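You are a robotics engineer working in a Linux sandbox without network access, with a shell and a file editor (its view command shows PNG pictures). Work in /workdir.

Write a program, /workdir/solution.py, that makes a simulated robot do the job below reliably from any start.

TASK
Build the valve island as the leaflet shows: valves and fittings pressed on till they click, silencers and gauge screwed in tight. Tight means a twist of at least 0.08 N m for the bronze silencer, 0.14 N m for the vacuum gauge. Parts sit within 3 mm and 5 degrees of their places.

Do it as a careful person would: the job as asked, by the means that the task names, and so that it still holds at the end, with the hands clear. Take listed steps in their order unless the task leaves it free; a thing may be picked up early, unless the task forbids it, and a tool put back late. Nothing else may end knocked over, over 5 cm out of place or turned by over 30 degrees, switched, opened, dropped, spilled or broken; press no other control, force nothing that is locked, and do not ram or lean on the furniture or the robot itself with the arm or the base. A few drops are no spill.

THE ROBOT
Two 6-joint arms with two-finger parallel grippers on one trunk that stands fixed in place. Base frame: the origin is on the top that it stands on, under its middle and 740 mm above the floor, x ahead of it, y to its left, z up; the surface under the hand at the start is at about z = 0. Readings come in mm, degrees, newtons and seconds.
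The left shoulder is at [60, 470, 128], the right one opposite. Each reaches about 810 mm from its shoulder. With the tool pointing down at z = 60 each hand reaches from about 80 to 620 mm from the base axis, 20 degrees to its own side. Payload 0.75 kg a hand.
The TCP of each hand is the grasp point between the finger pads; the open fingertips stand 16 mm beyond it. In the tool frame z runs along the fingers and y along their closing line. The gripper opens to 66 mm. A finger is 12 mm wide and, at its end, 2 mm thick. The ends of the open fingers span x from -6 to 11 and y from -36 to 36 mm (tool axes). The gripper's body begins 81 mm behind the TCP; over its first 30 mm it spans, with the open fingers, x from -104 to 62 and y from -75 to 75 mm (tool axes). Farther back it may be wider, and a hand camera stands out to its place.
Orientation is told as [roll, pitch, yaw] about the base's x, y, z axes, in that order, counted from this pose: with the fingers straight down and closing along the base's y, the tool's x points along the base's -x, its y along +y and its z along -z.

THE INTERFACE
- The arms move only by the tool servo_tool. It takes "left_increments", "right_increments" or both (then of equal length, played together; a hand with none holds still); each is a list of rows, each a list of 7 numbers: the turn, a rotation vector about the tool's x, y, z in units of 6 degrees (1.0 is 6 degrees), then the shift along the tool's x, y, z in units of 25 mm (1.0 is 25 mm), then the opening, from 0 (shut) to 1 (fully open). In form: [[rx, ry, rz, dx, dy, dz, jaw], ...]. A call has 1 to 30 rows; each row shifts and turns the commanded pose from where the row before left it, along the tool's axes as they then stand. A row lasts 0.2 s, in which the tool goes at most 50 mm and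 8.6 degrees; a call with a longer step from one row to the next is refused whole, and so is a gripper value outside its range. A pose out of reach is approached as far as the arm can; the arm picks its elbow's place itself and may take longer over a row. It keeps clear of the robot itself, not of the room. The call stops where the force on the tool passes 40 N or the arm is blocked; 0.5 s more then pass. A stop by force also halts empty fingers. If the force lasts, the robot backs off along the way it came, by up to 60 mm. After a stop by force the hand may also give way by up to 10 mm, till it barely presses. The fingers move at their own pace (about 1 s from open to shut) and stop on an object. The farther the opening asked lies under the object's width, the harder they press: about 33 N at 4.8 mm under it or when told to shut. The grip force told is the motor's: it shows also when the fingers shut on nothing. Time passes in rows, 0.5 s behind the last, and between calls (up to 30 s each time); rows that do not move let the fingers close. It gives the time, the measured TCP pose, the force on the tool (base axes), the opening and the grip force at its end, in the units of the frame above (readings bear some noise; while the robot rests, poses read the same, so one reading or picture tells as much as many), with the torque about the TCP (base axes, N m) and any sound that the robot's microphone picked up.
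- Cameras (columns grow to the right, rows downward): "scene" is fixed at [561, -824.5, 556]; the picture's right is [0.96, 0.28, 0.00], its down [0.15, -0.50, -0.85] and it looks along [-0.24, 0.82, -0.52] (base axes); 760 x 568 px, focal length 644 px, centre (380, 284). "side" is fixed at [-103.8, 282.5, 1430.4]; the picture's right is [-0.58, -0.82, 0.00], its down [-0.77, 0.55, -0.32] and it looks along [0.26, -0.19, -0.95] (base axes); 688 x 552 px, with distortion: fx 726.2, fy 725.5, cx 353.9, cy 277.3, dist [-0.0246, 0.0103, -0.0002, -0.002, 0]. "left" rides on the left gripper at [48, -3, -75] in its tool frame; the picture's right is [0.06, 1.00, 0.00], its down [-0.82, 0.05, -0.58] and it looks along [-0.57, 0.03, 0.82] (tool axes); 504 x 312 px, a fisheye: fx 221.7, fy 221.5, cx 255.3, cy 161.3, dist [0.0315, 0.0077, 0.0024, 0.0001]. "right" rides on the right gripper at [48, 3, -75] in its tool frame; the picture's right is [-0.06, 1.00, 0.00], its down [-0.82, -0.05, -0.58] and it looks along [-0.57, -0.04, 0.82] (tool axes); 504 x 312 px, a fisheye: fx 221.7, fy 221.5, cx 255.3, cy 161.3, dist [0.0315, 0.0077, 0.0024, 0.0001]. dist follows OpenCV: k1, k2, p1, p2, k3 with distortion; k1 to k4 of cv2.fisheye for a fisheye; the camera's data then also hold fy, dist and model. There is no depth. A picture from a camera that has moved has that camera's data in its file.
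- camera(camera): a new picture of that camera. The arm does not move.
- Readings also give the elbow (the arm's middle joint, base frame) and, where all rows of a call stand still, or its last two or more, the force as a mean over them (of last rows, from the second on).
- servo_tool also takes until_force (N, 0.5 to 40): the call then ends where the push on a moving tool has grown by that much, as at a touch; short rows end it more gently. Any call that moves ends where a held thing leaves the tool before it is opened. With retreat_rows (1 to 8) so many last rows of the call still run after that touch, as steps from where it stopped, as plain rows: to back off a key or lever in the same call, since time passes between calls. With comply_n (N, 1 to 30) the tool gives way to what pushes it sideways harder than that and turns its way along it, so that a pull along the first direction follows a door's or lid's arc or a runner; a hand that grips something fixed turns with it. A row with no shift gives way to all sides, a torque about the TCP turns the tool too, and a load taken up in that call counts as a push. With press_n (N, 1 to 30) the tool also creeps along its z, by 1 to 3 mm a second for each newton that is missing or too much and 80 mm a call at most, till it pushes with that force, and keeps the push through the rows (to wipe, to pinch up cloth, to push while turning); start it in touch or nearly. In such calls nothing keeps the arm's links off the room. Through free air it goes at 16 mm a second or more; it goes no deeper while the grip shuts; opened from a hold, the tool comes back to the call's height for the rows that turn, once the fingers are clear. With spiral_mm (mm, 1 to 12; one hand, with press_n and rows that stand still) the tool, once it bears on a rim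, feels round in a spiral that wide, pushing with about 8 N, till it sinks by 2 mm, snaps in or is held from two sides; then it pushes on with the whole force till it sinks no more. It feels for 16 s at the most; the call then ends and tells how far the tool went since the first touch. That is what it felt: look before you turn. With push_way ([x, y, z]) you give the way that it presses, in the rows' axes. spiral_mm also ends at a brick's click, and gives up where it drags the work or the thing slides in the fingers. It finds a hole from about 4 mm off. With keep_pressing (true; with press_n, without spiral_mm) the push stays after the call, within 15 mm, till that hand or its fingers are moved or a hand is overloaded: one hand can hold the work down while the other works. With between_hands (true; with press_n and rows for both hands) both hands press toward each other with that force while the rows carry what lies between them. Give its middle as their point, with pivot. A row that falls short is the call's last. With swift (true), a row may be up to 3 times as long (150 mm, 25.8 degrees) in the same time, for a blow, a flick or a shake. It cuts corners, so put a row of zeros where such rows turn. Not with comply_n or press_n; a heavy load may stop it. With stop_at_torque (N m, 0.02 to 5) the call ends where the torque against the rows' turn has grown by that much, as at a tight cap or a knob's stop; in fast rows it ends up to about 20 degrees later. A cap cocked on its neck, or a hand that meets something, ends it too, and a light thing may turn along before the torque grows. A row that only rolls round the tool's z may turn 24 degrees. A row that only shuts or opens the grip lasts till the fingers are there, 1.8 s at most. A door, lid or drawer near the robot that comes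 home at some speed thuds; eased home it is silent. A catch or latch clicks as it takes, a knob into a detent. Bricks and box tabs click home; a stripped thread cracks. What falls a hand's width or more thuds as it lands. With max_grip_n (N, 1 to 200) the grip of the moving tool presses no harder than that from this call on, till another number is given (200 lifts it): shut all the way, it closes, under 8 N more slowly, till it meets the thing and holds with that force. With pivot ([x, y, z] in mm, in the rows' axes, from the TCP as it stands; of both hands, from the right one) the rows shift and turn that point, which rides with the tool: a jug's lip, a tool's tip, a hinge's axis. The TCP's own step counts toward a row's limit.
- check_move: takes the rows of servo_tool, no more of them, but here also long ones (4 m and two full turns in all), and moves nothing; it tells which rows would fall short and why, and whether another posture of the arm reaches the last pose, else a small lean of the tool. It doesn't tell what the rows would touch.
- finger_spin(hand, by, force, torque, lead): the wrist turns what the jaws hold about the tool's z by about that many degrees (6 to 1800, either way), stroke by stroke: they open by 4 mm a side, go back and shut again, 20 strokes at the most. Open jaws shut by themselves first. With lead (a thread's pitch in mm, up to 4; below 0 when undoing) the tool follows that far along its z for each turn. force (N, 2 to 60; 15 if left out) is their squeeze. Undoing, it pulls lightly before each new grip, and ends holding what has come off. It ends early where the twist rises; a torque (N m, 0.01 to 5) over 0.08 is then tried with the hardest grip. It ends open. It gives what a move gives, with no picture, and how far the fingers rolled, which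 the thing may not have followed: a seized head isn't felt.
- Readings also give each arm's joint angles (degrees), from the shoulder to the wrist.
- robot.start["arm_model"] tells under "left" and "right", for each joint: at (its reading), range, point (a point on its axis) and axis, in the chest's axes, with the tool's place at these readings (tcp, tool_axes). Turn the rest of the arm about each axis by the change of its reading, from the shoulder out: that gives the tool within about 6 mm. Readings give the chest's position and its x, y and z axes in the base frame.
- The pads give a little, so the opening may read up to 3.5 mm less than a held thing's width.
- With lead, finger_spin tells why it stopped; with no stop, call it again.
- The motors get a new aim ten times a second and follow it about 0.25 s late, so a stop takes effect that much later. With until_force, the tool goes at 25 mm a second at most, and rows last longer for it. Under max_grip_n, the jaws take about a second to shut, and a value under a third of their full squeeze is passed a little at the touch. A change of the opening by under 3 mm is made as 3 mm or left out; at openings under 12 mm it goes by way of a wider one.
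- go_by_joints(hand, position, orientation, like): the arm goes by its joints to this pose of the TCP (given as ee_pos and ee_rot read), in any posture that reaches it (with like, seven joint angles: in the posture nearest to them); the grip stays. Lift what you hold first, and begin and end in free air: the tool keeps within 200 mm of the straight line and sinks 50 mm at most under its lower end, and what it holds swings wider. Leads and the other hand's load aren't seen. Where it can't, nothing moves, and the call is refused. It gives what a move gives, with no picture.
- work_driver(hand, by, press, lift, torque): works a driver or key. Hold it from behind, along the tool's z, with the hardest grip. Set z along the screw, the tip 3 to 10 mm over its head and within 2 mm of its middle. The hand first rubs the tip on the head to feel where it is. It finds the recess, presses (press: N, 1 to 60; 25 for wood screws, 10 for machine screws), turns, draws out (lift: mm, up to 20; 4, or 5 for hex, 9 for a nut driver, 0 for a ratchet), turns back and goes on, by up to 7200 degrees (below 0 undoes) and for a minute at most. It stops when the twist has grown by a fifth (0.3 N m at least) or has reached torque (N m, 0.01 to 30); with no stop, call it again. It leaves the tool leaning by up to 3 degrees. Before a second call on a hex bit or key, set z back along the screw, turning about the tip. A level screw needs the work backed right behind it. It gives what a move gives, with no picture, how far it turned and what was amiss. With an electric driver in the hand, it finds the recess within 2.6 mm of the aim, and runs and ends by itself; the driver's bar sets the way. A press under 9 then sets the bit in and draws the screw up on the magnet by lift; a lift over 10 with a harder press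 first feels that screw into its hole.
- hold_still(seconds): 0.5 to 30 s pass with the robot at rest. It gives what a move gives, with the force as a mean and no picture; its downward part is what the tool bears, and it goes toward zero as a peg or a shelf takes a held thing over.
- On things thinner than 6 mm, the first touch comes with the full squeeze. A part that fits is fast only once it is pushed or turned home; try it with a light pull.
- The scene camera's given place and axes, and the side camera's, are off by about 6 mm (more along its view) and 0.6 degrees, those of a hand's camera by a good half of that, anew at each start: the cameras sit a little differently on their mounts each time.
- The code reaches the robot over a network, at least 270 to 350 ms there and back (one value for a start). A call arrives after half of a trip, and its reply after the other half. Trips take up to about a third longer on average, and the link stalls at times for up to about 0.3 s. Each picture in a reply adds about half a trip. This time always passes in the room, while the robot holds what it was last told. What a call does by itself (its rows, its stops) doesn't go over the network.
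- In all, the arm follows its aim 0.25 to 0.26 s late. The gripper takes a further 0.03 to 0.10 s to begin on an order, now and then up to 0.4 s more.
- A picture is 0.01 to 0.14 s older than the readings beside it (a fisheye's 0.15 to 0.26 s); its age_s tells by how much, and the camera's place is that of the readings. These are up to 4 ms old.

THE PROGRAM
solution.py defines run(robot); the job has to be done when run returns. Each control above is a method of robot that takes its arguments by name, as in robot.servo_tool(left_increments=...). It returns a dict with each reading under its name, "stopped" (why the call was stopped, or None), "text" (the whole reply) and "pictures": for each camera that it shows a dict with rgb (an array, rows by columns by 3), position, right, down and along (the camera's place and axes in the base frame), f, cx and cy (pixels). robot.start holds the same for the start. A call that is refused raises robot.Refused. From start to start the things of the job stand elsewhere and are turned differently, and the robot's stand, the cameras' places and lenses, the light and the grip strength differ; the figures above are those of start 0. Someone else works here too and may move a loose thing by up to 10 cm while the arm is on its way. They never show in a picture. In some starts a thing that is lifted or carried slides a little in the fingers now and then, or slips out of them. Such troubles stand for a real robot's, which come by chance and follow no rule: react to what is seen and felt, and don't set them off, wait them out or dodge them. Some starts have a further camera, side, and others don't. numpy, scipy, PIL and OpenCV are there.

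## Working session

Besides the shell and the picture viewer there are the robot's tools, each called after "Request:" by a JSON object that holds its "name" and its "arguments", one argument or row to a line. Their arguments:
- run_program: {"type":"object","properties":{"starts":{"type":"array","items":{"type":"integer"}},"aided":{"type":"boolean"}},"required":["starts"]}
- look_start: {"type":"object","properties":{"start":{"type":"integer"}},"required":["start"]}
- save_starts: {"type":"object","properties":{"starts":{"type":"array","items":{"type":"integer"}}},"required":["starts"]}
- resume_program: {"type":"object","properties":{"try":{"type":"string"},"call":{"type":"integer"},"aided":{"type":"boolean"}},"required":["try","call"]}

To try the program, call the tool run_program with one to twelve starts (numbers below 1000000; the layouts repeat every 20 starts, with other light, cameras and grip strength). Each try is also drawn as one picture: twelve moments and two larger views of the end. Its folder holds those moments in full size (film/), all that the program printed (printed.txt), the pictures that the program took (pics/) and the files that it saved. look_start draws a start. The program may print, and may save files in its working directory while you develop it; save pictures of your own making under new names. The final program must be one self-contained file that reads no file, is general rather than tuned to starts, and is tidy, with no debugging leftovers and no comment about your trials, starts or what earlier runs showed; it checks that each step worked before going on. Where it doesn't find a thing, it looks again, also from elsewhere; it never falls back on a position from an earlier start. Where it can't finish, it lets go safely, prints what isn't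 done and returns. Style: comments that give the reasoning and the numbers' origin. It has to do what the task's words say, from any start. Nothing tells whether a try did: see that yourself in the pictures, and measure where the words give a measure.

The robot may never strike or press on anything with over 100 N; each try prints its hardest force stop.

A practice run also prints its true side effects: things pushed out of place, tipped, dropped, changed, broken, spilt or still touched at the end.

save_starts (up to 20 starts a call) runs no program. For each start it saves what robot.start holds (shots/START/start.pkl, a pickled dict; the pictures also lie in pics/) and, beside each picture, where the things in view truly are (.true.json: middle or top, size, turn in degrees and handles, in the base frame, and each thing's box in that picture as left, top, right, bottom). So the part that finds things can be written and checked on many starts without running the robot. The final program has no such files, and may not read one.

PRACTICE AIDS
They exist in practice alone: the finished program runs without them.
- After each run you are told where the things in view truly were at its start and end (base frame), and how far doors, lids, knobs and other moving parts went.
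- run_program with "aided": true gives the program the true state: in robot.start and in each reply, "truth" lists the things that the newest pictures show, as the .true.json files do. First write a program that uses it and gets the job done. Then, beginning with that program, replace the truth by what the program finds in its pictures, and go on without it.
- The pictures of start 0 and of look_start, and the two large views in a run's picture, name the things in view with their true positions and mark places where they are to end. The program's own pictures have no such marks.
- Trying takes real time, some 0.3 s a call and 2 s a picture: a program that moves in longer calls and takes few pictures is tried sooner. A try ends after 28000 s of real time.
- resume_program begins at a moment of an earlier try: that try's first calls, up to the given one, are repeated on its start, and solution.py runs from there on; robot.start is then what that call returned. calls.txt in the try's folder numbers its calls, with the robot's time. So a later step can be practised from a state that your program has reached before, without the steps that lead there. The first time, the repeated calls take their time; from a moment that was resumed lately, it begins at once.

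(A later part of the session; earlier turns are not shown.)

```bash
cd /workdir && cat src/c_model.py src/d_view.py
```

```text
# ---------------------------------------------------------------- shapes

class Solid:
    """A convex prism along z, with the colour that it has in pictures. A round one shows no upright creases."""

    def __init__(self, outline, low, high, colour, is_round=False):
        self.outline, self.low, self.high = np.array(outline, float), low, high
        self.flat = high - low < 0.1        # a mere mark on a face: it looks up, or down if it lies at or under z = 0
        self.colour, self.is_round = colour, is_round
        along = unit(np.roll(self.outline, -1, 0) - self.outline)
        sides = np.c_[along[:, 1], -along[:, 0], np.zeros(len(along))]
        self.normals = np.vstack([sides, [0, 0, 1], [0, 0, -1]])
        self.depths = np.r_[(sides[:, :2] * self.outline).sum(1), high, -low]
        self.corners = np.array([(x, y, z) for z in (low, high) for x, y in self.outline])

    def edge_samples(self, spacing):
        """Rows of: point, tangent, the normals of the two faces that meet there, and whether it is a crease."""
        rows, count = [], len(self.outline)
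        for i, corner in enumerate(self.outline):
            following = self.outline[(i + 1) % count]
            edges = [((*corner, self.high), (*following, self.high), count, True),
                     ((*corner, self.low), (*following, self.low), count + 1, True),
                     ((*corner, self.low), (*corner, self.high), (i - 1) % count, not self.is_round)]
            for start, end, other, crease in ([edges[self.high <= 0]] if self.flat else edges):
                start, end = np.array(start), np.array(end)
                n = max(1, round(np.linalg.norm(end - start) / spacing))
                rows += [np.r_[start + (end - start) * (k + 0.5) / n, unit(end - start), self.normals[i],
                               self.normals[other], crease] for k in range(n)]
        return np.array(rows)


def box(x0, x1, y0, y1, low, high, colour):
    return Solid([(x0, y0), (x1, y0), (x1, y1), (x0, y1)], low, high, colour)


def rod(radius, low, high, colour, x=0.0, y=0.0, sides=20):
    angles = np.arange(sides) * 2 * np.pi / sides
    return Solid(np.c_[x + radius * np.cos(angles), y + radius * np.sin(angles)], low, high, colour, sides > 8)


def mark(radius, z, x=0.0, y=0.0, colour="hole"):
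    return rod(radius, z - 0.01, z, colour, x, y, 14 if radius < 8 else 32)


def rounded_plate(half_x, half_y, radius, thickness, colour):
    angles = np.radians([90 * quarter + step for quarter in range(4) for step in (0, 30, 60, 90)])
    middles = np.repeat([(1, 1), (-1, 1), (-1, -1), (1, -1)], 4, 0) * [half_x - radius, half_y - radius]
    return Solid(middles + radius * np.c_[np.cos(angles), np.sin(angles)], 0, thickness, colour, True)


class Shape:
    """Solids in one frame, with points on their edges to be found in pictures."""

    def __init__(self, solids, spacing=1.5):
        self.solids = solids
        samples = [s.edge_samples(max(spacing, np.ptp(s.outline, axis=0).max() / 50)) for s in solids]
        self.owner = np.concatenate([np.full(len(rows), i) for i, rows in enumerate(samples)])
        rows = np.vstack(samples)
        self.points, self.tangents, self.face_a, self.face_b = (rows[:, i:i + 3] for i in (0, 3, 6, 9))
        self.crease = rows[:, 12] > 0
        self.flat = np.array([s.flat for s in solids])[self.owner]

    def inside(self, points, margin):
        """For each solid, which points lie within margin of it."""
        return np.array([(points @ s.normals.T - s.depths).max(1) < margin for s in self.solids])

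    def patches(self, count):
        """About count like patches of the surface: their middles, normals, colours and area."""
        random, found = np.random.default_rng(0), []
        bodies = [s for s in self.solids if not s.flat]
        for solid in bodies:
            hull = ConvexHull(solid.corners)
            corners = solid.corners[hull.simplices]
            areas = np.linalg.norm(np.cross(corners[:, 1] - corners[:, 0], corners[:, 2] - corners[:, 0]), axis=1)
            pick = random.choice(len(areas), int(hull.area), p=areas / areas.sum())     # one to a square millimetre
            points = (random.dirichlet([1, 1, 1], len(pick))[..., None] * corners[pick]).sum(1)
            normals, colours = hull.equations[pick, :3], np.full(len(pick), solid.colour, object)
            for other, covered in zip(self.solids, self.inside(points + 0.1 * normals, 0.0) | self.inside(points, 0.02)
                                      & np.array([[s.flat] for s in self.solids])):
                colours[covered] = other.colour if other.flat else None
            found += [row for row in zip(points, normals, colours) if row[2]]
        points, normals, colours = (np.array(column) for column in zip(*found))
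        chosen, apart = [], np.full(len(points), np.inf)
        while len(chosen) < count:
            chosen.append(apart.argmax())
            apart = np.minimum(apart, np.linalg.norm(points + 2 * normals - (points + 2 * normals)[chosen[-1]], axis=1))
        nearest = np.linalg.norm((points + 2 * normals)[:, None] - (points + 2 * normals)[chosen], axis=2).argmin(1)
        return points[chosen], normals[chosen], colours[chosen], np.bincount(nearest, minlength=count)

    def hides(self, points, eye, owner=None):
        """Which points lie behind one of the solids (other than their own) as seen from eye."""
        hidden = np.zeros(len(points), bool)
        for i, solid in enumerate(self.solids):
            if not solid.flat:
                rate = (eye - points) @ solid.normals.T + 1e-9
                cross = (solid.depths - 0.15 - points @ solid.normals.T) / rate
                inside = (np.where(rate < 0, cross, 0).max(1).clip(0) < np.where(rate > 0, cross, 1).min(1).clip(None, 1))
                hidden |= inside if owner is None else inside & (owner != i)
        return hidden

    def seen_from(self, eye):
        """The indices of the edge points that show from eye, and whether each lies on its solid's outline."""
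        a, b = (((eye - self.points) * face).sum(1) > 0 for face in (self.face_a, self.face_b))
        shown = np.flatnonzero(np.where(self.flat, b, (a != b) | (a & b & self.crease)))
        shown = shown[~self.hides(self.points[shown], eye, self.owner[shown])]
        return shown, (a != b)[shown] | self.flat[shown]


# The manifold block, measured in pictures from all sides. Its x runs along it toward the robot's right, its y away
# from the robot, and z = 0 is the bench.
BLOCK_TOP = 35.0
STATIONS = (-66.0, -22.0, 22.0, 66.0)
FITTING_ROW, THICK_ROW, THIN_ROW = -36.0, 2.0, 34.0
SILENCER_PORTS, GAUGE_PORT = ((-122.0, 28.0), (-122.0, -28.0)), (122.0, 0.0)
BLOCK = Shape([box(-159.4, 159.4, -64.7, 64.7, 2.8, 7.3, "plate"), box(-145, 145, -55, 55, 7.3, BLOCK_TOP, "metal")]
              + [rod(4.15, BLOCK_TOP, 48.8, "brass", x, THICK_ROW, 14) for x in STATIONS]
              + [rod(2.8, BLOCK_TOP, 48.8, "brass", x, THIN_ROW, 12) for x in STATIONS]
              + [mark(4.3, BLOCK_TOP, x, FITTING_ROW) for x in STATIONS]
              + [mark(5.1, BLOCK_TOP, x, y) for x, y in (*SILENCER_PORTS, GAUGE_PORT)], 2.0)

# The parts, measured in close views. Each has z up as it is fitted, and its origin in the face that it is seated on.
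SEAL = Shape([rounded_plate(12, 28, 4.4, 3.7, "seal")] + [mark(5.15, z, 0, y) for y in (-16, 16) for z in (0, 3.7)])
VALVE = Shape([box(-10.8, 10.8, -27.9, 27.9, 0, 30, "white"), box(-10.5, 10.5, 2.8, 27.6, 30, 53.5, "black"),
               rod(3.4, 30, 32.3, "blue", 0, -16, 10), mark(5.8, 0, 0, -16), mark(3.8, 0, 0, 16)])
FITTING = Shape([rod(3.75, -9.3, 0, "brass"), rod(7.9, 0, 17, "metal"), rod(7, 17, 20.8, "blue"), mark(3, 20.8)], 1.2)
SILENCER = Shape([rod(4.3, -7.8, 0, "brass"), rod(11.5, 0, 8, "brass", sides=6), rod(9.5, 8, 37.2, "bronze")])
GAUGE = Shape([rod(4.3, -7.8, 0, "brass"), rod(8.05, 0, 13.8, "brass", sides=6), rod(20.7, 13.8, 34, "black", sides=36),
               mark(18.8, 34, colour="white")])


def tray(radius, bore, places):
    """A kit's tray with its row of sockets, in a frame that is turned like the block's."""
    return Shape([box(-119.5, 119.5, -129.5, 129.5, 0, 8, "tray")]
                 + [solid for x in places for solid in (rod(radius, 8, 21.5, "tray", x, -50), mark(bore, 21.5, x, -50))], 3.0)


# What else stands on the bench, in a row with the block: the shape that shows, what stands on that (the bars under
# the seals, the cloth, the hoses), and about how far to the block's left it is to be sought.
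FURNITURE = {
    "tote": (Shape([rounded_plate(105, 149.5, 8, 90, "tote")], 4.0), [box(-85, 85, -130, 130, 0, 115, "tote")], -580),
    "right tray": (tray(9.3, 5.6, (-75, -10, 70)), [], -315),
    "left tray": (tray(8, 4.6, (-84, -28, 28, 84)), [box(x - 5, x + 5, 35, 85, 8, 16, "tray") for x in (-84, -28, 28, 84)], 315),
    "hose tray": (Shape([box(-108, 108, -154.5, 154.5, 0, 7, "tray")], 4.0), [box(-100, 100, -140, 145, 0, 22, "tray")], 580),
}

# The leaflet's board, with its origin in the middle of its lower edge. It leans back to 60 degrees.
LEAFLET = Shape([box(-211.5, 211.5, 0, 302, 0.01, 0.02, "white")], 6.0)
LEAFLET_LEAN = shift(z=4) @ rot_z(-90) @ rot_x(60)


def slabs(*sections):
    """The corners of a body that is given by rectangles (z, x0, x1, y0, y1)."""
    return np.array([(x, y, z) for z, x0, x1, y0, y1 in sections for x in (x0, x1) for y in (y0, y1)], float)


def skin(corners, spacing):
    """Points about spacing apart all over the convex hull of some corners."""
    points = [corners]
    for a, b, c in corners[ConvexHull(corners).simplices]:
        n = int(2 * max(np.linalg.norm(b - a), np.linalg.norm(c - a), np.linalg.norm(c - b)) / spacing) + 1
        i, j = np.tril_indices(n + 1)
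        points.append(a + np.outer(n - i, b - a) / n + np.outer(j, c - a) / n)
    points = np.vstack(points)
    return np.vstack([corners, points[np.unique(np.round(points / spacing), axis=0, return_index=True)[1]]])


# The gripper in the tool's frame, measured with the hand cameras. A finger's y counts from half the opening; the
# fingers are wedges that meet at their tips.
FINGER = [slabs((15.5, -1.7, 8.6, 0, 2), (-20, -15, 15.5, 3.7, 19), (-37, -21.5, 18.5, 5.4, 26)),
          slabs((-37, -21.5, 19, 5.4, 26), (-43, -23.5, 25.5, 6, 28.5), (-50, -25, 27, 6.7, 28.5), (-58, -25, 23, 7.5, 29)),
          slabs((-57, -25, 19, 7.5, 29), (-80, -25, 19, 7.5, 40))]
FINGER_EDGES = (((7.0, 0.08, 15.2), (-0.2, 0.08, 15.4), 8), ((-2.6, 0.33, 13.0), (-24.1, 6.3, -45.5), 24),
                ((8.5, 2.95, 13.1), (15.15, 17.75, -20.5), 20))       # from, to, number of points
HAND = [slabs((-78, -33, 27, -73, 73), (-105, -33, 27, -73, 73)),                                   # rail
        slabs((-68, 52, 54, -12, 12), (-80, 27, 63, -12, 12), (-93, 27, 50, -12, 12)),              # camera
        slabs((-94, -105, -103, -22, 22), (-116, -115, -35, -22, 22), (-136, -80, -35, -22, 22)),   # bracket
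        slabs((-100, -42, 20, -25, 25), (-140, -42, 42, -42, 42), (-228, -36, 36, -36, 36))]        # wrist
FINGER_SKIN = np.vstack([skin(corners, spacing) for corners, spacing in zip(FINGER, (4, 6, 8))])
HAND_SKIN = np.vstack([skin(corners, spacing) for corners, spacing in zip(HAND, (10, 8, 10, 18))])


def both_fingers(points, gap):
    return [(points + [0, gap / 2, 0]) * [1, side, 1] for side in (-1, 1)]


# ---------------------------------------------------------------- pictures

def sample(image, pixels):
    """The image at pixels of any shape, interpolated."""
    flat = np.asarray(pixels, np.float32).reshape(-1, 2)
    padded = np.pad(flat, ((0, -len(flat) % 1024 + (0 if len(flat) else 1024)), (0, 0))).reshape(-1, 1024, 2)
    values = cv2.remap(image, padded, None, cv2.INTER_LINEAR, borderMode=cv2.BORDER_REPLICATE)
    return values.reshape(-1, *image.shape[2:])[:len(flat)].reshape(*np.shape(pixels)[:-1], *image.shape[2:])


class View:
    """A hand camera's picture with the pose that it was taken from."""

    def __init__(self, picture, arm):
        self.arm, self.q, self.gap = arm, arm.q.copy(), arm.gap
        self.rgb = picture["rgb"]
        self.focal, self.centre = np.array([picture["f"], picture["fy"]]), np.array([picture["cx"], picture["cy"]])
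        self.dist = picture["dist"]
        self.image = cv2.GaussianBlur(self.rgb.astype(np.float32), (0, 0), 0.7)
        self.update()

    def update(self):
        """Works out the camera's pose, and where the fingers show, from the arm's newest calibration."""
        self.tool = forward(self.arm.side, self.q + self.arm.offset)
        self.camera, self.layers = self.tool @ self.arm.mount, None
        rows, columns = np.indices(self.rgb.shape[:2])
        # The fisheye's image circle fades out beyond 246 px.
        self.inside = np.hypot(columns - self.centre[0], rows - self.centre[1]) < 246
        self.inside[[0, 1, -2, -1]] = False
        fingers = np.zeros(self.rgb.shape[:2], np.uint8)
        for part in FINGER:
            for corners in both_fingers(part, self.gap):
                self.paint(fingers, apply(self.tool, corners), 1)
        self.free = (self.inside & (cv2.dilate(fingers, np.ones((5, 5))) == 0)).astype(np.float32)

    def paint(self, canvas, corners, value):
        """Fills in where a convex body shows."""
        local = apply(inverse(self.camera), corners)
        local[:, 2] = np.maximum(local[:, 2], 2)
        rim = local[cv2.convexHull(np.float32(local[:, :2] / local[:, 2:]), returnPoints=False)[:, 0]]
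        rim = rim[:, None] + (np.roll(rim, -1, 0) - rim)[:, None] * np.arange(0, 1, 0.125)[:, None]
        cv2.fillPoly(canvas, [np.int32(self.pixels(rim.reshape(-1, 3)) * 8)], value, shift=3)

    def bend(self, angle):
        square = angle * angle
        return 1 + square * (self.dist[0] + square * (self.dist[1] + square * (self.dist[2] + square * self.dist[3])))

    def pixels(self, points):
        """Where points given in the camera's frame show."""
        radius = np.hypot(points[..., 0], points[..., 1]) + 1e-9
        angle = np.arctan2(radius, points[..., 2])
        return points[..., :2] * (angle * self.bend(np.minimum(angle, 1.4)) / radius)[..., None] * self.focal + self.centre

    def project(self, points):
        return self.pixels(apply(inverse(self.camera), points))

    def rays(self, pixels):
        """The directions in the base frame that pixels look along."""
        flat = (np.asarray(pixels, float) - self.centre) / self.focal
        radius = np.linalg.norm(flat, axis=-1) + 1e-9
        angle = radius
        for _ in range(6):
            angle = radius / self.bend(angle)
        rays = np.concatenate([flat * (np.sin(angle) / radius)[..., None], np.cos(angle)[..., None]], -1)
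        return rays @ self.camera[:3, :3].T

    def is_free(self, pixels):
        return sample(self.free, pixels) > 0.99

    def outline(self, shape, pose, blockers=()):
        """The shape's edge points that can be seen: their indices, pixels and unit normals in the picture."""
        local = inverse(self.camera) @ pose
        shown, outer = shape.seen_from(inverse(local)[:3, 3])
        points = shape.points[shown]
        pixels = self.pixels(apply(local, points))
        along = unit(self.pixels(apply(local, points + 0.5 * shape.tangents[shown])) - pixels)
        keep = self.is_free(pixels)
        for other, other_pose in blockers:
            keep &= ~other.hides(apply(inverse(other_pose) @ pose, points), apply(inverse(other_pose), self.camera[:3, 3]))
        return shown[keep], pixels[keep], np.c_[-along[:, 1], along[:, 0]][keep], outer[keep]

    def find_edges(self, pixels, normals, reach):
        """For each pixel the offset of the likeliest edge along its normal, and a weight from the edge's strength."""
        steps = np.arange(-reach - 1, reach + 1.01, 0.5)
        line = pixels[:, None] + steps[:, None] * normals[:, None]
        across = np.c_[-normals[:, 1], normals[:, 0]][:, None]
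        colours = sum(sample(self.image, line + k * across) for k in (-1, 0, 1)) / 3
        # Grain grows with the root of the brightness, so edges are weighed against that.
        slope = np.linalg.norm(colours[:, 2:] - colours[:, :-2], axis=2) * 10 / np.sqrt(colours.mean(2)[:, 1:-1] + 20)
        before, here, after = slope[:, :-2], slope[:, 1:-1], slope[:, 2:]
        steps = steps[2:-2]
        merit = np.where((here >= after) & (here > before), np.minimum(here, 25 + 0.1 * here), 0)
        merit *= np.exp(-0.5 * (steps / (0.7 * reach)) ** 2)
        best = merit.argmax(1)
        a, b, c = (values[np.arange(len(pixels)), best] for values in (before, here, after))
        offset = steps[best] + 0.5 * np.clip(0.5 * (a - c) / np.minimum(a - 2 * b + c, -1e-6), -1, 1)
        return offset, np.where(merit.max(1) > 0, np.clip((b - 3) / 12, 0, 1), 0)


def fit_edges(views, shape, pose, spread, reaches=(6, 4, 3, 2, 1.5), about=np.eye(4), blockers=(), prior=None):
    """Moves a shape till its edges lie on those of the pictures.

    spread is how far the pose may stray from prior (or from where it starts), along and round the axes of about,
    which is a pose in the shape's frame. Returns the pose, the share of the edge points that were found within a
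    pixel, and the pose's covariance.
    """
    back = inverse(about)
    pose, prior = pose @ about, (pose if prior is None else prior) @ about
    stiffness = np.diag(2 / np.array(spread, float) ** 2)
    for reach in reaches:
        found = []
        for view in views:
            shown, pixels, normals, _ = view.outline(shape, pose @ back, blockers)
            if len(shown) >= 8:
                offset, weight = view.find_edges(pixels, normals, reach)
                found.append((view, apply(back, shape.points[shown]), normals, (pixels * normals).sum(1) + offset, weight))
        if not found:
            return pose @ back, 0.0, np.eye(6) * 1e4

        def misses(pose):
            return np.concatenate([goal - (view.project(apply(pose, points)) * normals).sum(1)
                                   for view, points, normals, goal, _ in found])

        weight = np.concatenate([entry[4] for entry in found])
        miss = misses(pose)
        slopes = np.stack([(miss - misses(pose @ nudge)) / 0.01 for nudge in NUDGES], 1)
        for _ in range(3):
            trust = weight / (1 + (miss / (0.25 * reach + 0.1)) ** 2)
            pose = pose @ from_vector(np.linalg.solve(
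                slopes.T @ (slopes * trust[:, None]) + stiffness,
                slopes.T @ (trust * miss) - stiffness @ to_vector(inverse(prior) @ pose)))
            miss = misses(pose)
    # Edges are found to 0.3 px, but neighbouring points err alike, so each counts as if it erred by a whole pixel.
    return (pose @ back, float((weight * (np.abs(miss) < 1)).mean()),
            np.linalg.inv(slopes.T @ (slopes * trust[:, None]) + 1e-4 * np.eye(6)))


NUDGES = [from_vector(0.01 * row) for row in np.eye(6)]


def best_views(views, shape, pose, count=8):
    """The pictures that show most of a shape's edges, and from nearest."""
    def worth(view):
        points = apply(pose, shape.points[view.outline(shape, pose)[0]])
        return (1 / ((points - view.camera[:3, 3]) ** 2).sum(1)).sum()

    return sorted(views, key=worth, reverse=True)[:count]


def edge_maps(view):
    """For eight directions, how strongly a picture changes that way near each pixel."""
    slope_x, slope_y = (cv2.Sobel(view.image, -1, *order) / 8 for order in ((1, 0), (0, 1)))
    level = np.sqrt(view.image.mean(2) + 20) / 10
    maps = np.stack([cv2.GaussianBlur(np.minimum(np.linalg.norm(slope_x * np.cos(a) + slope_y * np.sin(a), axis=2) / level, 8)
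                                      * view.free, (0, 0), 2.2) for a in np.arange(8) * np.pi / 8])
    return maps - 0.6 * maps.mean(0)        # clutter has edges every way, and so scores little


def sweep(views, shape, pose, spans, spread, blockers=()):
    """Finds a big thing that stands on the bench, within spans (x, y and turn) of pose. Returns what fit_edges does.

    All places are tried in steps of 5 mm and 2 degrees, and the five where most edges show are fitted.
    """
    xs, ys, turns = (np.arange(-span, span + 0.1, step) for span, step in zip(spans, (5, 5, 2)))
    places = np.stack(np.meshgrid(xs, ys, 0, indexing="ij"), -1).reshape(-1, 3)
    scores = np.zeros((len(turns), len(places)))
    for view in views:
        maps, to_camera = edge_maps(view), inverse(view.camera)
        moves = np.float32(places @ to_camera[:3, :3].T)[:, None]
        for row, turn in zip(scores, turns):
            local = to_camera @ turned(pose, turn)
            shown = shape.seen_from(inverse(local)[:3, 3])[0]
            shown = shown[::len(shown) // 150 + 1]
            points = apply(local, shape.points[shown])
            along = view.pixels(points + shape.tangents[shown] @ local[:3, :3].T) - view.pixels(points)
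            way = np.round(np.arctan2(along[:, 0], -along[:, 1]) / np.pi * 8).astype(int) % 8
            pixels = (view.pixels(np.float32(points) + moves) + 0.5).astype(int)
            row += maps[way, pixels[..., 1].clip(0, maps.shape[1] - 1), pixels[..., 0].clip(0, maps.shape[2] - 1)].sum(1)
    scores = scores.reshape(len(turns), len(xs), len(ys))
    peaks = np.argwhere(scores == maximum_filter(scores, 3))
    return max((fit_edges(views, shape, shift(xs[i], ys[j]) @ turned(pose, turns[k]), spread, (7, 6, 5, 4, 3, 2, 2, 1.5),
                          blockers=blockers) for k, i, j in peaks[np.argsort(-scores[tuple(peaks.T)])[:5]]),
               key=lambda fit: fit[1])


def find_mount(views):
    """The camera's pose in the tool's frame, from where the fingers' dark edges show in an arm's pictures."""
    told = views[0].arm.told_mount
    points = np.vstack([np.linspace(start, end, count) for start, end, count in FINGER_EDGES])
    ahead = points + np.vstack([np.tile(unit(np.subtract(end, start)), (count, 1)) for start, end, count in FINGER_EDGES])
    outward = np.tile(np.repeat([-1, -1, 1], [count for _, _, count in FINGER_EDGES]), 2) * np.repeat([1, -1], len(points))

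    def edges(view, x):
        here, there = (view.pixels(apply(inverse(told @ from_vector(x)), np.vstack(both_fingers(p, view.gap))))
                       for p in (points, ahead))
        return here, unit(there - here)[:, ::-1] * [-1, 1] * outward[:, None]

    def contrast(x):
        pairs = [(view, *edges(view, x)) for view in views[:3]]
        return sum(np.minimum(sample(view.image, pixels + 2 * normals) - sample(view.image, pixels - 2 * normals), 40).sum()
                   for view, pixels, normals in pairs)

    grid = [np.r_[dx, dy, dz, 0, 0, 0] for dx in np.arange(-6, 7) for dy in np.arange(-6, 7, 1.5) for dz in (-4, 0, 4)]
    x = max(grid, key=contrast)
    for reach in (6, 4, 3, 2, 1.5):
        found = []
        for view in views:
            pixels, normals = edges(view, x)
            offset, weight = view.find_edges(pixels, normals, reach)
            found.append((view, normals, (pixels * normals).sum(1) + offset, weight * (pixels[:, 1] < 305)))
        x = least_squares(lambda x: np.concatenate(
            [weight * (goal - (edges(view, x)[0] * normals).sum(1)) for view, normals, goal, weight in found]
            + [x / [20, 20, 20, 0.4, 0.4, 0.4]]), x, loss="cauchy", f_scale=0.2 * reach, xtol=1e-4).x
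    return told @ from_vector(x)


def calibrate(arms, sightings, block):
    """Finds each arm's joint offsets and camera mount, and the block's place, from sightings of the block.

    sightings has for each view the block's pose in its camera's frame and that pose's covariance. The block lies level
    on the bench, which ties all to the base frame. Returns the block's pose and each sighting's miss in standard
    deviations.
    """
    def unpack(x):
        return ({arm: (x[12 * i:12 * i + 6], arm.told_mount @ from_vector(x[12 * i + 6:12 * i + 12]))
                 for i, arm in enumerate(arms)}, shift(x[-3], x[-2]) @ rot_z(x[-1]))

    # On top of a sighting's own error comes that of the readings, some 0.3 mm and 0.06 degrees at the block.
    scales = [np.linalg.inv(np.linalg.cholesky(covariance + np.diag([0.3] * 3 + [0.06] * 3) ** 2))
              for _, covariance in sightings.values()]

    def misses(x):
        state, place = unpack(x)
        return np.array([scale @ to_vector(inverse(forward(view.arm.side, view.q + state[view.arm][0])
                                                   @ state[view.arm][1] @ seen) @ place)
                         for (view, (seen, _)), scale in zip(sightings.items(), scales)])

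    def finger_misses(x):
        state, _ = unpack(x)
        return np.concatenate([to_vector(shift(*-FINGERTIP) @ state[arm][1] @ inverse(arm.finger_mount) @ shift(*FINGERTIP))
                               / [0.3, 0.15, 0.5, 0.3, 0.6, 0.3] for arm in arms])

    spread = np.tile([1.5, 1, 1, 3, 3, 3, 4, 4, 4, 0.35, 0.35, 0.35], len(arms))
    start = np.concatenate([np.r_[arm.offset, to_vector(inverse(arm.told_mount) @ arm.mount)] for arm in arms]
                           + [block[:2, 3], [heading(block[:3, 0])]])
    x = least_squares(lambda x: np.r_[misses(x).ravel(), finger_misses(x), x[:-3] / spread], start, loss="soft_l1",
                      f_scale=2.0, xtol=1e-5, ftol=1e-4).x
    state, place = unpack(x)
    for arm in arms:
        arm.offset, arm.mount = state[arm]
    return place, np.sqrt((misses(x) ** 2).mean(1))
```

```bash
cd /workdir && cat src/e_room.py src/f_find.py
```

```text
# ---------------------------------------------------------------- keeping clear

def opening(width, grade):
    """How far to open for a part; the more room there is, the wider."""
    return min(FULL_GAP, width + max(5, 3 * grade))


class Room:
    """All that stands on the bench as a map of heights. What is clear at one height is then clear above it, too."""

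    CELL, CORNER, CELLS = 2.0, np.array([-200.0, -1000.0]), (520, 1000)
    # Margins (mm): of the fingers sideways and downward, then of the rest of the hand. The least lets a fingertip graze.
    GRADES = ((0, -0.7, 3, 2), (2, 0.4, 4, 3), (4, 0.5, 6, 6), (6, 0.5, 10, 10))
    CLOSE, HOVER, UNDER_WAY = (6, 3, 8, 6), (10, 6, 10, 10), (14, 18, 20, 20)

    def __init__(self, ground, bodies):
        """ground is a height or a map of heights; bodies are the corners of convex things that stand on it."""
        self.heights, self.grown = np.full(self.CELLS, ground, np.float32), {}
        for corners in bodies:
            cells = (corners[:, :2] - self.CORNER) / self.CELL
            first = np.clip(np.floor(cells.min(0)), 0, np.array(self.CELLS) - 1).astype(int)
            covered = np.zeros(np.clip(np.ceil(cells.max(0)) + 1, 1, self.CELLS).astype(int) - first, np.uint8)
            cv2.fillConvexPoly(covered, cv2.convexHull(np.int32((cells - first)[:, ::-1] * 8)), 1, shift=3)
            i, j = (np.argwhere(covered) + first).T
            roofs = ConvexHull(corners, qhull_options="QJ").equations
            roofs = np.unique(roofs[roofs[:, 2] > 0.3].round(4), axis=0)
            tops = -((np.c_[i, j] * self.CELL + self.CORNER) @ roofs[:, :2].T + roofs[:, 3]) / roofs[:, 2]
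            self.heights[i, j] = np.maximum(self.heights[i, j], tops.min(1, initial=corners[:, 2].max()))

    @classmethod
    def places(cls, z=0.0):
        """The middles of all cells."""
        return np.dstack([np.indices(cls.CELLS).transpose(1, 2, 0) * cls.CELL + cls.CORNER, np.full(cls.CELLS, z)])

    def height(self, points, margin=0):
        """The greatest height within margin of each point, or with a negative margin the least."""
        if margin not in self.grown:
            reach = np.arange(-int(abs(margin) / self.CELL), int(abs(margin) / self.CELL) + 1) * self.CELL
            disc = np.uint8(np.hypot(reach, reach[:, None]) < abs(margin) + 0.9)
            self.grown[margin] = (cv2.erode if margin < 0 else cv2.dilate)(self.heights, disc)
        i, j = (np.clip((points[..., k] - self.CORNER[k]) / self.CELL + 0.5, 0, self.CELLS[k] - 1).astype(int) for k in (0, 1))
        return self.grown[margin][i, j]

    def floor(self, points):
        """The height that a part at each point would lie on: narrow things such as sockets don't count."""
        if "floor" not in self.grown:
            self.grown["floor"] = cv2.morphologyEx(self.heights, cv2.MORPH_OPEN, np.ones((13, 13)))
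        return self.height(points, "floor")

    def sunk(self, points):
        """How deep a resting body's points seem to lie in what bears it: the calibration errs by up to 3 mm in height."""
        return float(np.clip((self.height(points, -4) - points[:, 2]).max(), -1.5, 3))

    def headroom(self, tools, points, margin):
        """For each pose, how far points that ride with it stay above all within margin of them."""
        found = []
        for part in np.array_split(np.float32(tools).reshape(-1, 4, 4), np.size(tools) // 4000 + 1):
            placed = np.float32(points) @ part[:, :3, :3].transpose(0, 2, 1) + part[:, None, :3, 3]
            found.append((placed[..., 2] - self.height(placed, margin)).min(1))
        return np.concatenate(found)

    def spare(self, tools, gap, margins, load=None):
        """For each tool pose, how far the hand (and the points of its load) could sink and still keep the margins."""
        fingers = np.vstack(both_fingers(FINGER_SKIN, gap) + ([] if load is None else [load]))
        return np.minimum(self.headroom(tools, HAND_SKIN, margins[2]) - margins[3],
                          self.headroom(tools, fingers, margins[0]) - margins[1])

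    def clear(self, tools, gap, margins, load=None):
        return self.spare(tools, gap, margins, load) > 0

    def allows(self, arm, q):
        """Whether joint angles keep off the limits, the stretched arm and the wrist's dead pose, and the elbow is free.

        An upper arm that leans back puts its knee, 300 mm up and 80 mm thick, behind the shoulder.
        """
        waist, lean = np.radians(np.nan_to_num([SIGN[arm.side] * q[..., 0], q[..., 1]]))
        knee = shoulder_of(arm.side) + 300 * np.stack([np.sin(lean) * np.cos(waist), np.sin(lean) * np.sin(waist), np.cos(lean)], -1)
        return (((q > JOINT_LOW + 4) & (q < JOINT_HIGH - 4)).all(-1) & (q[..., 2] > 27) & (q[..., 2] < 152) & (q[..., 4] > 12)
                & (np.abs(q[..., 3]) < 130) & (self.height(knee, 56) < knee[..., 2]))

    def grade(self, tools, width):
        """For each tool pose the best grade of clearance (0 for none) that it keeps while it closes on a width."""
        grades = np.where(self.clear(tools, width, self.GRADES[0]), 0, -1)
        for number, margins in enumerate(self.GRADES):
            left = np.flatnonzero(grades == number)
            grades[left] += self.clear(tools[left], opening(width, number + 1), margins)
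        return grades.clip(0)

    def route(self, arm, goal, gaps, load):
        """The joint angles to pass on the way to goal: while rising as far as is needed, crossing, and coming down."""
        def is_clear(start, end, margins):
            count = int(np.abs((end - start) * [1, 1, 1, 0.5, 0.5, 0.3]).max() / 1.5) + 2
            path = np.linspace(start, end, count)
            tools = np.array([forward(arm.side, q + arm.offset) for q in path])
            return self.allows(arm, path[2:-2]).all() and all(self.clear(tools, gap, margins, load).all() for gap in gaps)

        def lifted(q):
            """The postures straight above q; where the arm can't keep the tool's lean, shoulder or elbow lift it."""
            tool, found = forward(arm.side, q + arm.offset), {0: q}
            for lift in (20, 40, 70, 110, 160, 230):
                choices = np.array([arm.joints_for(shift(z=lift) @ tool), q - [0, lift / 7, 0, 0, 0, 0], q - [0, 0, lift / 5, 0, 0, 0]])
                choices = choices[self.allows(arm, choices) & (np.abs(choices - q).max(1) < 60)]
                found.update({lift: choice for choice in choices[:1]})
            return found

        starts, ends = lifted(arm.q), lifted(goal)
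        for first, last in sorted(((a, b) for a in starts for b in ends), key=lambda pair: sum(pair) + 0.1 * max(pair)):
            if is_clear(starts[first], ends[last], self.UNDER_WAY):
                return [starts[first]] * (first > 0), [ends[last]], [goal] * (last > 0)
        # Lifting is no help against a wall, so there the way leads round by some posture to the side.
        postures = (arm.q + goal) / 2 + np.random.default_rng(0).normal([0, -15, 0, 0, 0, 0], [20, 15, 20, 20, 15, 50], (300, 6))
        postures = postures[self.allows(arm, postures)]
        for posture in postures[np.argsort(np.abs(postures - arm.q).sum(1) + np.abs(postures - goal).sum(1))]:
            if is_clear(arm.q, posture, self.CLOSE) and is_clear(posture, goal, self.CLOSE):
                return [], [posture, goal], []
        raise Trouble("no free way")

    def travel(self, arm, goal, gap=None, load=None):
        """Takes an arm to goal. The fingers go to a new opening on the way, while the hand is up."""
        if not np.isfinite(goal).all():
            raise Trouble("a place is out of reach")
        changing = gap is not None and abs(gap - arm.gap) > 3
        rise, cross, descend = self.route(arm, goal, [arm.gap] + [gap] * changing, load)
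        if changing:
            done = not rise or arm.swing(rise)
            arm.jaw = min(1.0, gap / FULL_GAP)
            done = done and arm.swing(cross, rest=2) and (not descend or arm.swing(descend, rest=1))
        else:
            done = arm.swing(rise + cross + descend, rest=1)
        if not done:
            raise Trouble("the arm was stopped on its way")

    def free_spots(self, wishes):
        """For each wished place the nearest one with 70 mm of bare bench all round."""
        places = self.places()[::5, ::5].reshape(-1, 3)
        places = places[self.height(places, 70) < 1]
        return [places[np.linalg.norm(places[:, :2] - wish, axis=1).argmin()] for wish in wishes]

    def in_sight(self, eyes, targets):
        """For each eye and target, whether nothing that is higher than the target's place stands between them."""
        lines = targets[:, None] + (eyes[:, None] - targets)[:, :, None] * np.linspace(0.08, 1, 16)[:, None]
        tops = self.height(lines, 4)
        return ((lines[..., 2] > tops) | (tops <= self.height(targets, 4)[:, None] + 1)).all(2)

    def showing(self, views, point, count):
        """Up to count of the pictures that show a point and what is round it, from near and from different sides."""
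        eyes = np.array([view.camera[:3, 3] for view in views]).reshape(-1, 3)
        round_it = point + 14 * np.vstack([np.eye(3), -np.eye(3)])
        worth = (np.array([view.is_free(view.project(round_it)).mean() ** 3 for view in views])
                 * self.in_sight(eyes, point[None])[:, 0] / np.linalg.norm(eyes - point, axis=1) ** 2
                 * unit(eyes - point)[:, 2])
        chosen, least = [], 0.08 * worth.max(initial=0)
        while len(chosen) < count and worth.max(initial=0) > least:
            best = worth.argmax()
            chosen.append(views[best])
            worth *= np.minimum(1, 2 * np.linalg.norm(unit(eyes - point) - unit(eyes[best] - point), axis=1))
        return chosen

    def viewpoints(self, arm, targets, count, distances, taken=()):
        """Joint angles from which the hand's camera sees each of the targets from count well spread sides.

        Pictures already taken count too. A target shows best just above the fingertips, some 12 to 22 degrees over
        the picture's middle.
        """
        random, tries = np.random.default_rng(int(arm.reply["clock"])), 600 + 10 * len(targets)
        aims = targets[random.integers(len(targets), size=tries)]
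        turns = (Rotation.from_euler("z", heading((aims - shoulder_of(arm.side)).T)[:, None], degrees=True)
                 * Rotation.from_rotvec(random.normal(0, [16, 22, 0], (tries, 3)), degrees=True)
                 * Rotation.from_euler("z", random.uniform(-130, 130, (tries, 1)), degrees=True))
        tools = np.tile(FINGERS_DOWN, (tries, 1, 1))
        tools[:, :3, :3] = turns.as_matrix() @ FINGERS_DOWN[:3, :3]
        cameras = tools @ arm.mount
        rays = unit(np.c_[random.uniform(-0.35, 0.35, tries), random.uniform(-0.4, -0.2, tries), np.ones(tries)])
        tools[:, :3, 3] = (aims - (cameras[:, :3, :3] @ rays[..., None])[..., 0] * random.uniform(*distances, (tries, 1))
                           - cameras[:, :3, 3])
        q = arm.joints_for(tools)
        good = self.allows(arm, q) & (np.abs(q[:, 3]) < 70)
        good[good] = self.clear(tools[good], FULL_GAP, self.UNDER_WAY)
        q, cameras = q[good], np.array([view.camera for view in taken] + list(tools[good] @ arm.mount)).reshape(-1, 4, 4)

        sights = targets - cameras[:, None, :3, 3]
        local = unit(sights @ cameras[:, :3, :3])
        shown = ((local[..., 1] < -0.08) & (local[..., 1] > -0.55) & (local[..., 2] > 0.68) & (unit(sights)[..., 2] < -0.6)
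                 & (np.linalg.norm(sights, axis=2) < 1.3 * distances[1]) & self.in_sight(cameras[:, :3, 3], targets))
        sights, novelty, seen = unit(sights), np.full(shown.shape, 0.8), np.zeros(len(targets))
        chosen, at = [], arm.q
        for step in range(len(cameras) * bool(len(q))):
            best = step
            if step >= len(taken):
                gain = (novelty * shown * (seen < count))[len(taken):].sum(1)
                if gain.max() < 0.1 + 0.008 * len(targets):
                    break
                best = (gain / gain.max() - np.abs(q - at).max(1) / 320).argmax()
                at = q[best]
                chosen.append(at)
                best += len(taken)
            seen += shown[best] * (novelty[best] > 0.1)
            novelty = np.where(shown[best], np.minimum(novelty, np.linalg.norm(sights - sights[best], axis=2)), novelty)
        return chosen


# ---------------------------------------------------------------- finding things by colour and outline

# Each material's mean and spread, measured against the trays' grey so that a camera's cast and gain drop out:
# warmth (blue to orange), tint (red to green), brightness (all as logarithms) and speckle.
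COLOURS = {
    "tray": ((0.00, 0.00, 0.0, 0.09), (0.025, 0.015, 0.35, 0.06)),
    "wood": ((0.40, 0.00, 0.0, 0.10), (0.06, 0.02, 0.35, 0.06)),
    "white": ((0.11, -0.015, 0.2, 0.11), (0.04, 0.015, 0.5, 0.07)),
    "black": ((0.08, -0.015, -1.1, 0.14), (0.09, 0.04, 0.35, 0.08)),
    "bronze": ((0.32, -0.015, -0.3, 0.32), (0.08, 0.025, 0.4, 0.05)),
    "brass": ((0.71, 0.20, -0.5, 0.24), (0.15, 0.07, 0.45, 0.12)),
    "seal": ((0.95, -0.36, -0.45, 0.12), (0.15, 0.07, 0.3, 0.09)),
    "blue": ((-0.48, -0.12, -0.9, 0.23), (0.14, 0.06, 0.45, 0.09)),
    "tote": ((-0.13, 0.00, -0.9, 0.10), (0.06, 0.03, 0.45, 0.07)),
}
LAYERS = list(COLOURS) + ["metal", "hole"]


def tones(view):
    logs = np.log(view.image + 6)
    grey = np.log(view.rgb.astype(np.float32).mean(2) + 6)
    speckle = cv2.medianBlur(np.abs(cv2.GaussianBlur(grey, (0, 0), 0.7) - cv2.GaussianBlur(grey, (0, 0), 2)), 5)
    mix = np.float32([[0.617, -0.787, 0], [0.170, 1.404, 1], [-0.787, -0.617, 0]])
    return np.dstack([logs @ mix, np.sqrt(speckle)])


def tray_grey(views):
    """The trays' tone in one camera. The bench's wood is the commonest warm tone, and the trays are 0.4 colder."""
    values = np.vstack([tones(view)[::3, ::3][view.free[::3, ::3] > 0] for view in views])
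    mode = np.array([0.4, 0.0, 0.0])
    for widths in ((0.12, 0.08, 0.05, 0.04), (0.04, 0.03, 0.02, 0.02)):
        for width in widths:
            weight = np.exp(-0.5 * ((values[:, :2] - mode[:2]) ** 2).sum(1) / width ** 2)
            mode = weight @ values[:, :3] / (weight.sum() + 1e-9)
        found, mode = mode, mode - [0.4, 0, 0]
    return np.r_[found, 0]


def materials(view):
    """For each of LAYERS a picture of the evidence for it, from -1 to 1; it is 0 where nothing can be seen."""
    if view.layers is None:
        values = tones(view) - np.float32(view.arm.grey)
        odds = np.array([(1 + (((values - np.float32(mean)) / np.float32(spread)) ** 2).sum(2) / 8) ** -6 / np.prod(spread)
                         for mean, spread in COLOURS.values()])
        chances = dict(zip(COLOURS, odds / (odds.sum(0) + 1)))
        # An overexposed pixel has lost its tone, and the sharp edges of black things pass for speckle.
        burnt = np.clip((view.image.max(2) - 236) / 12, 0, 1) * (view.image.min(2) > 205)
        chances = {name: chance * (1 - burnt) + burnt * (name == "white") for name, chance in chances.items()}
        chances["black"] += 0.7 * chances["bronze"] * np.clip(-0.8 - 2 * values[..., 2], 0, 1)
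        # Bare metal mirrors what is round it, so its colour tells little; a hole's tells nothing.
        chances["metal"] = 0.5 + 0.3 * (chances["white"] + chances["bronze"]) - 0.2 * (chances["tray"] + chances["wood"])
        chances["hole"] = np.full_like(chances["metal"], 0.5)
        view.layers = np.array([(2 * cv2.GaussianBlur(chances[name], (0, 0), 0.8) - 1) * view.free for name in LAYERS],
                               np.float16)
    return view.layers


def colour_match(kind, poses, views):
    """For each pose, how well the pictures have the part's colours where it would show: from -1 to 1."""
    points, normals, layers, areas = kind.patches
    total = np.zeros(len(poses))
    for view in views:
        local = np.float32(inverse(view.camera) @ poses)
        placed = points @ local[:, :3, :3].transpose(0, 2, 1) + local[:, None, :3, 3]
        shown = np.maximum(0, -(unit(placed) * (normals @ local[:, :3, :3].transpose(0, 2, 1))).sum(2)) * areas
        pixels = (view.pixels(placed) + 0.5).astype(int)
        evidence = materials(view)
        total += (shown * evidence[layers, pixels[..., 1].clip(0, evidence.shape[1] - 1),
                                   pixels[..., 0].clip(0, evidence.shape[2] - 1)]).sum(1)
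    return total / max(len(views), 1) / (areas.sum() / 4)       # on average a body shows a quarter of its surface's area


def colour_votes(names, radius, points, views, known):
    """For each point the share of some colours within radius of it, on average over the near and steep views.

    Where one of the known bodies shows, a picture has no say.
    """
    votes, total = np.zeros(len(points)), np.full(len(points), 0.3)
    for view in views:
        sights = points - view.camera[:3, 3]
        distance = np.linalg.norm(sights, axis=1)
        near = np.flatnonzero((distance < 340) & (sights[:, 2] < -0.6 * distance) & (sights @ view.camera[:3, 2] > 0))
        if len(near):
            free = view.free.copy()
            for corners in known:
                view.paint(free, corners, 0)
            pixels = view.project(points[near])
            weight = (200 / distance[near]) ** 2 * sample(free, pixels)
            colour = free * sum(np.float32(materials(view)[LAYERS.index(name)]) + 1 for name in names) / 2
            blur = radius * view.focal[0] / np.percentile(distance[near], 25)
            votes[near] += weight * sample(cv2.GaussianBlur(colour, (0, 0), blur), pixels)
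            total[near] += weight
    return votes / total


def jostle(poses, spread, about):
    """Each pose moved at random by about spread, along and round the axes of about."""
    steps = np.random.default_rng(len(poses)).normal(0, spread, (len(poses), 6))
    moves = np.tile(np.eye(4), (len(poses), 1, 1))
    moves[:, :3, :3], moves[:, :3, 3] = Rotation.from_rotvec(steps[:, 3:], degrees=True).as_matrix(), steps[:, :3]
    return poses @ about @ moves @ inverse(about)


def refine(kind, pose, views, spread, about, blockers=()):
    """A part's pose near a guess, by its edges, and that pose's merit. Above 0.7 it is sure, under 0.5 wrong.

    The merit is the share of edges found, with half of the colour match added.
    """
    pose, share, _ = max((fit_edges(views, kind.shape, pose @ rot_z(spin), spread, (5, 4, 3, 2, 1.5), rot_z(-spin) @ about, blockers)
                          for spin in kind.spins), key=lambda fit: fit[1])
    return pose, share + 0.5 * float(colour_match(kind, pose[None], views)[0])


def locate(kind, poses, views, spread, about, blockers=()):
    """As refine, from many guesses. The best climb to where the colours fit, and the edges decide among them."""
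    poses = poses[np.argsort(-colour_match(kind, poses, views))[:14]]
    for stage in range(8):
        tried = jostle(np.repeat(poses, 24, 0), np.minimum(spread, [3.5] * 3 + [17] * 3) * 0.75 ** stage, about)
        tried = tried.reshape(-1, 24, 4, 4)
        tried[:, 0] = poses
        scores = colour_match(kind, tried.reshape(-1, 4, 4), views).reshape(-1, 24)
        poses = tried[np.arange(len(poses)), scores.argmax(1)][np.argsort(-scores.max(1))[:13 - stage]]
    fits = []
    for pose in poses:
        if all(kind.apart(pose, other) > 3 for other, _ in fits):
            fits.append(refine(kind, pose, views, np.minimum(spread, [3] * 3 + [9] * 3), about, blockers))
    return max(fits, key=lambda fit: fit[1])


def search(kind, near, views, floor, blockers=()):
    """As locate, for a part that may be turned any way and whose heart is near a point, over a floor of some height."""
    spread = [3 + 0.25 * kind.blur] * 3 + [120] * 3
    poses = jostle(np.tile(shift(*near) @ inverse(kind.heart), (2400, 1, 1)), spread, kind.heart)
    # Half of the tries lie as the part would on a level floor.
    rests = np.array([shift(*near[:2], floor) @ rot_z(yaw) @ rest for rest in kind.lies for yaw in range(0, 360, 6)])
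    rests[:, :2, 3] -= (rests @ kind.heart)[:, :2, 3] - near[:2]
    poses[::2] = jostle(rests[np.arange(1200) % len(rests)], spread[:3] + [5, 5, 5], kind.heart)
    return locate(kind, poses, views, spread, kind.heart, blockers)


def track(kind, guess, views, spread, about):
    """As refine; if the part is not within spread of the guess any more, a wider search is made."""
    pose, merit = refine(kind, guess, views, spread, about)
    if merit < 0.65:
        wide = 3 * np.array(spread)
        other, other_merit = locate(kind, jostle(np.tile(guess, (1000, 1, 1)), wide, about), views, wide, about)
        print("      track wide", round(merit, 2), round(other_merit, 2), round(kind.apart(pose, other), 1))  #DBG
        if other_merit > merit + 0.12:
            return other, other_merit
    return pose, merit
```

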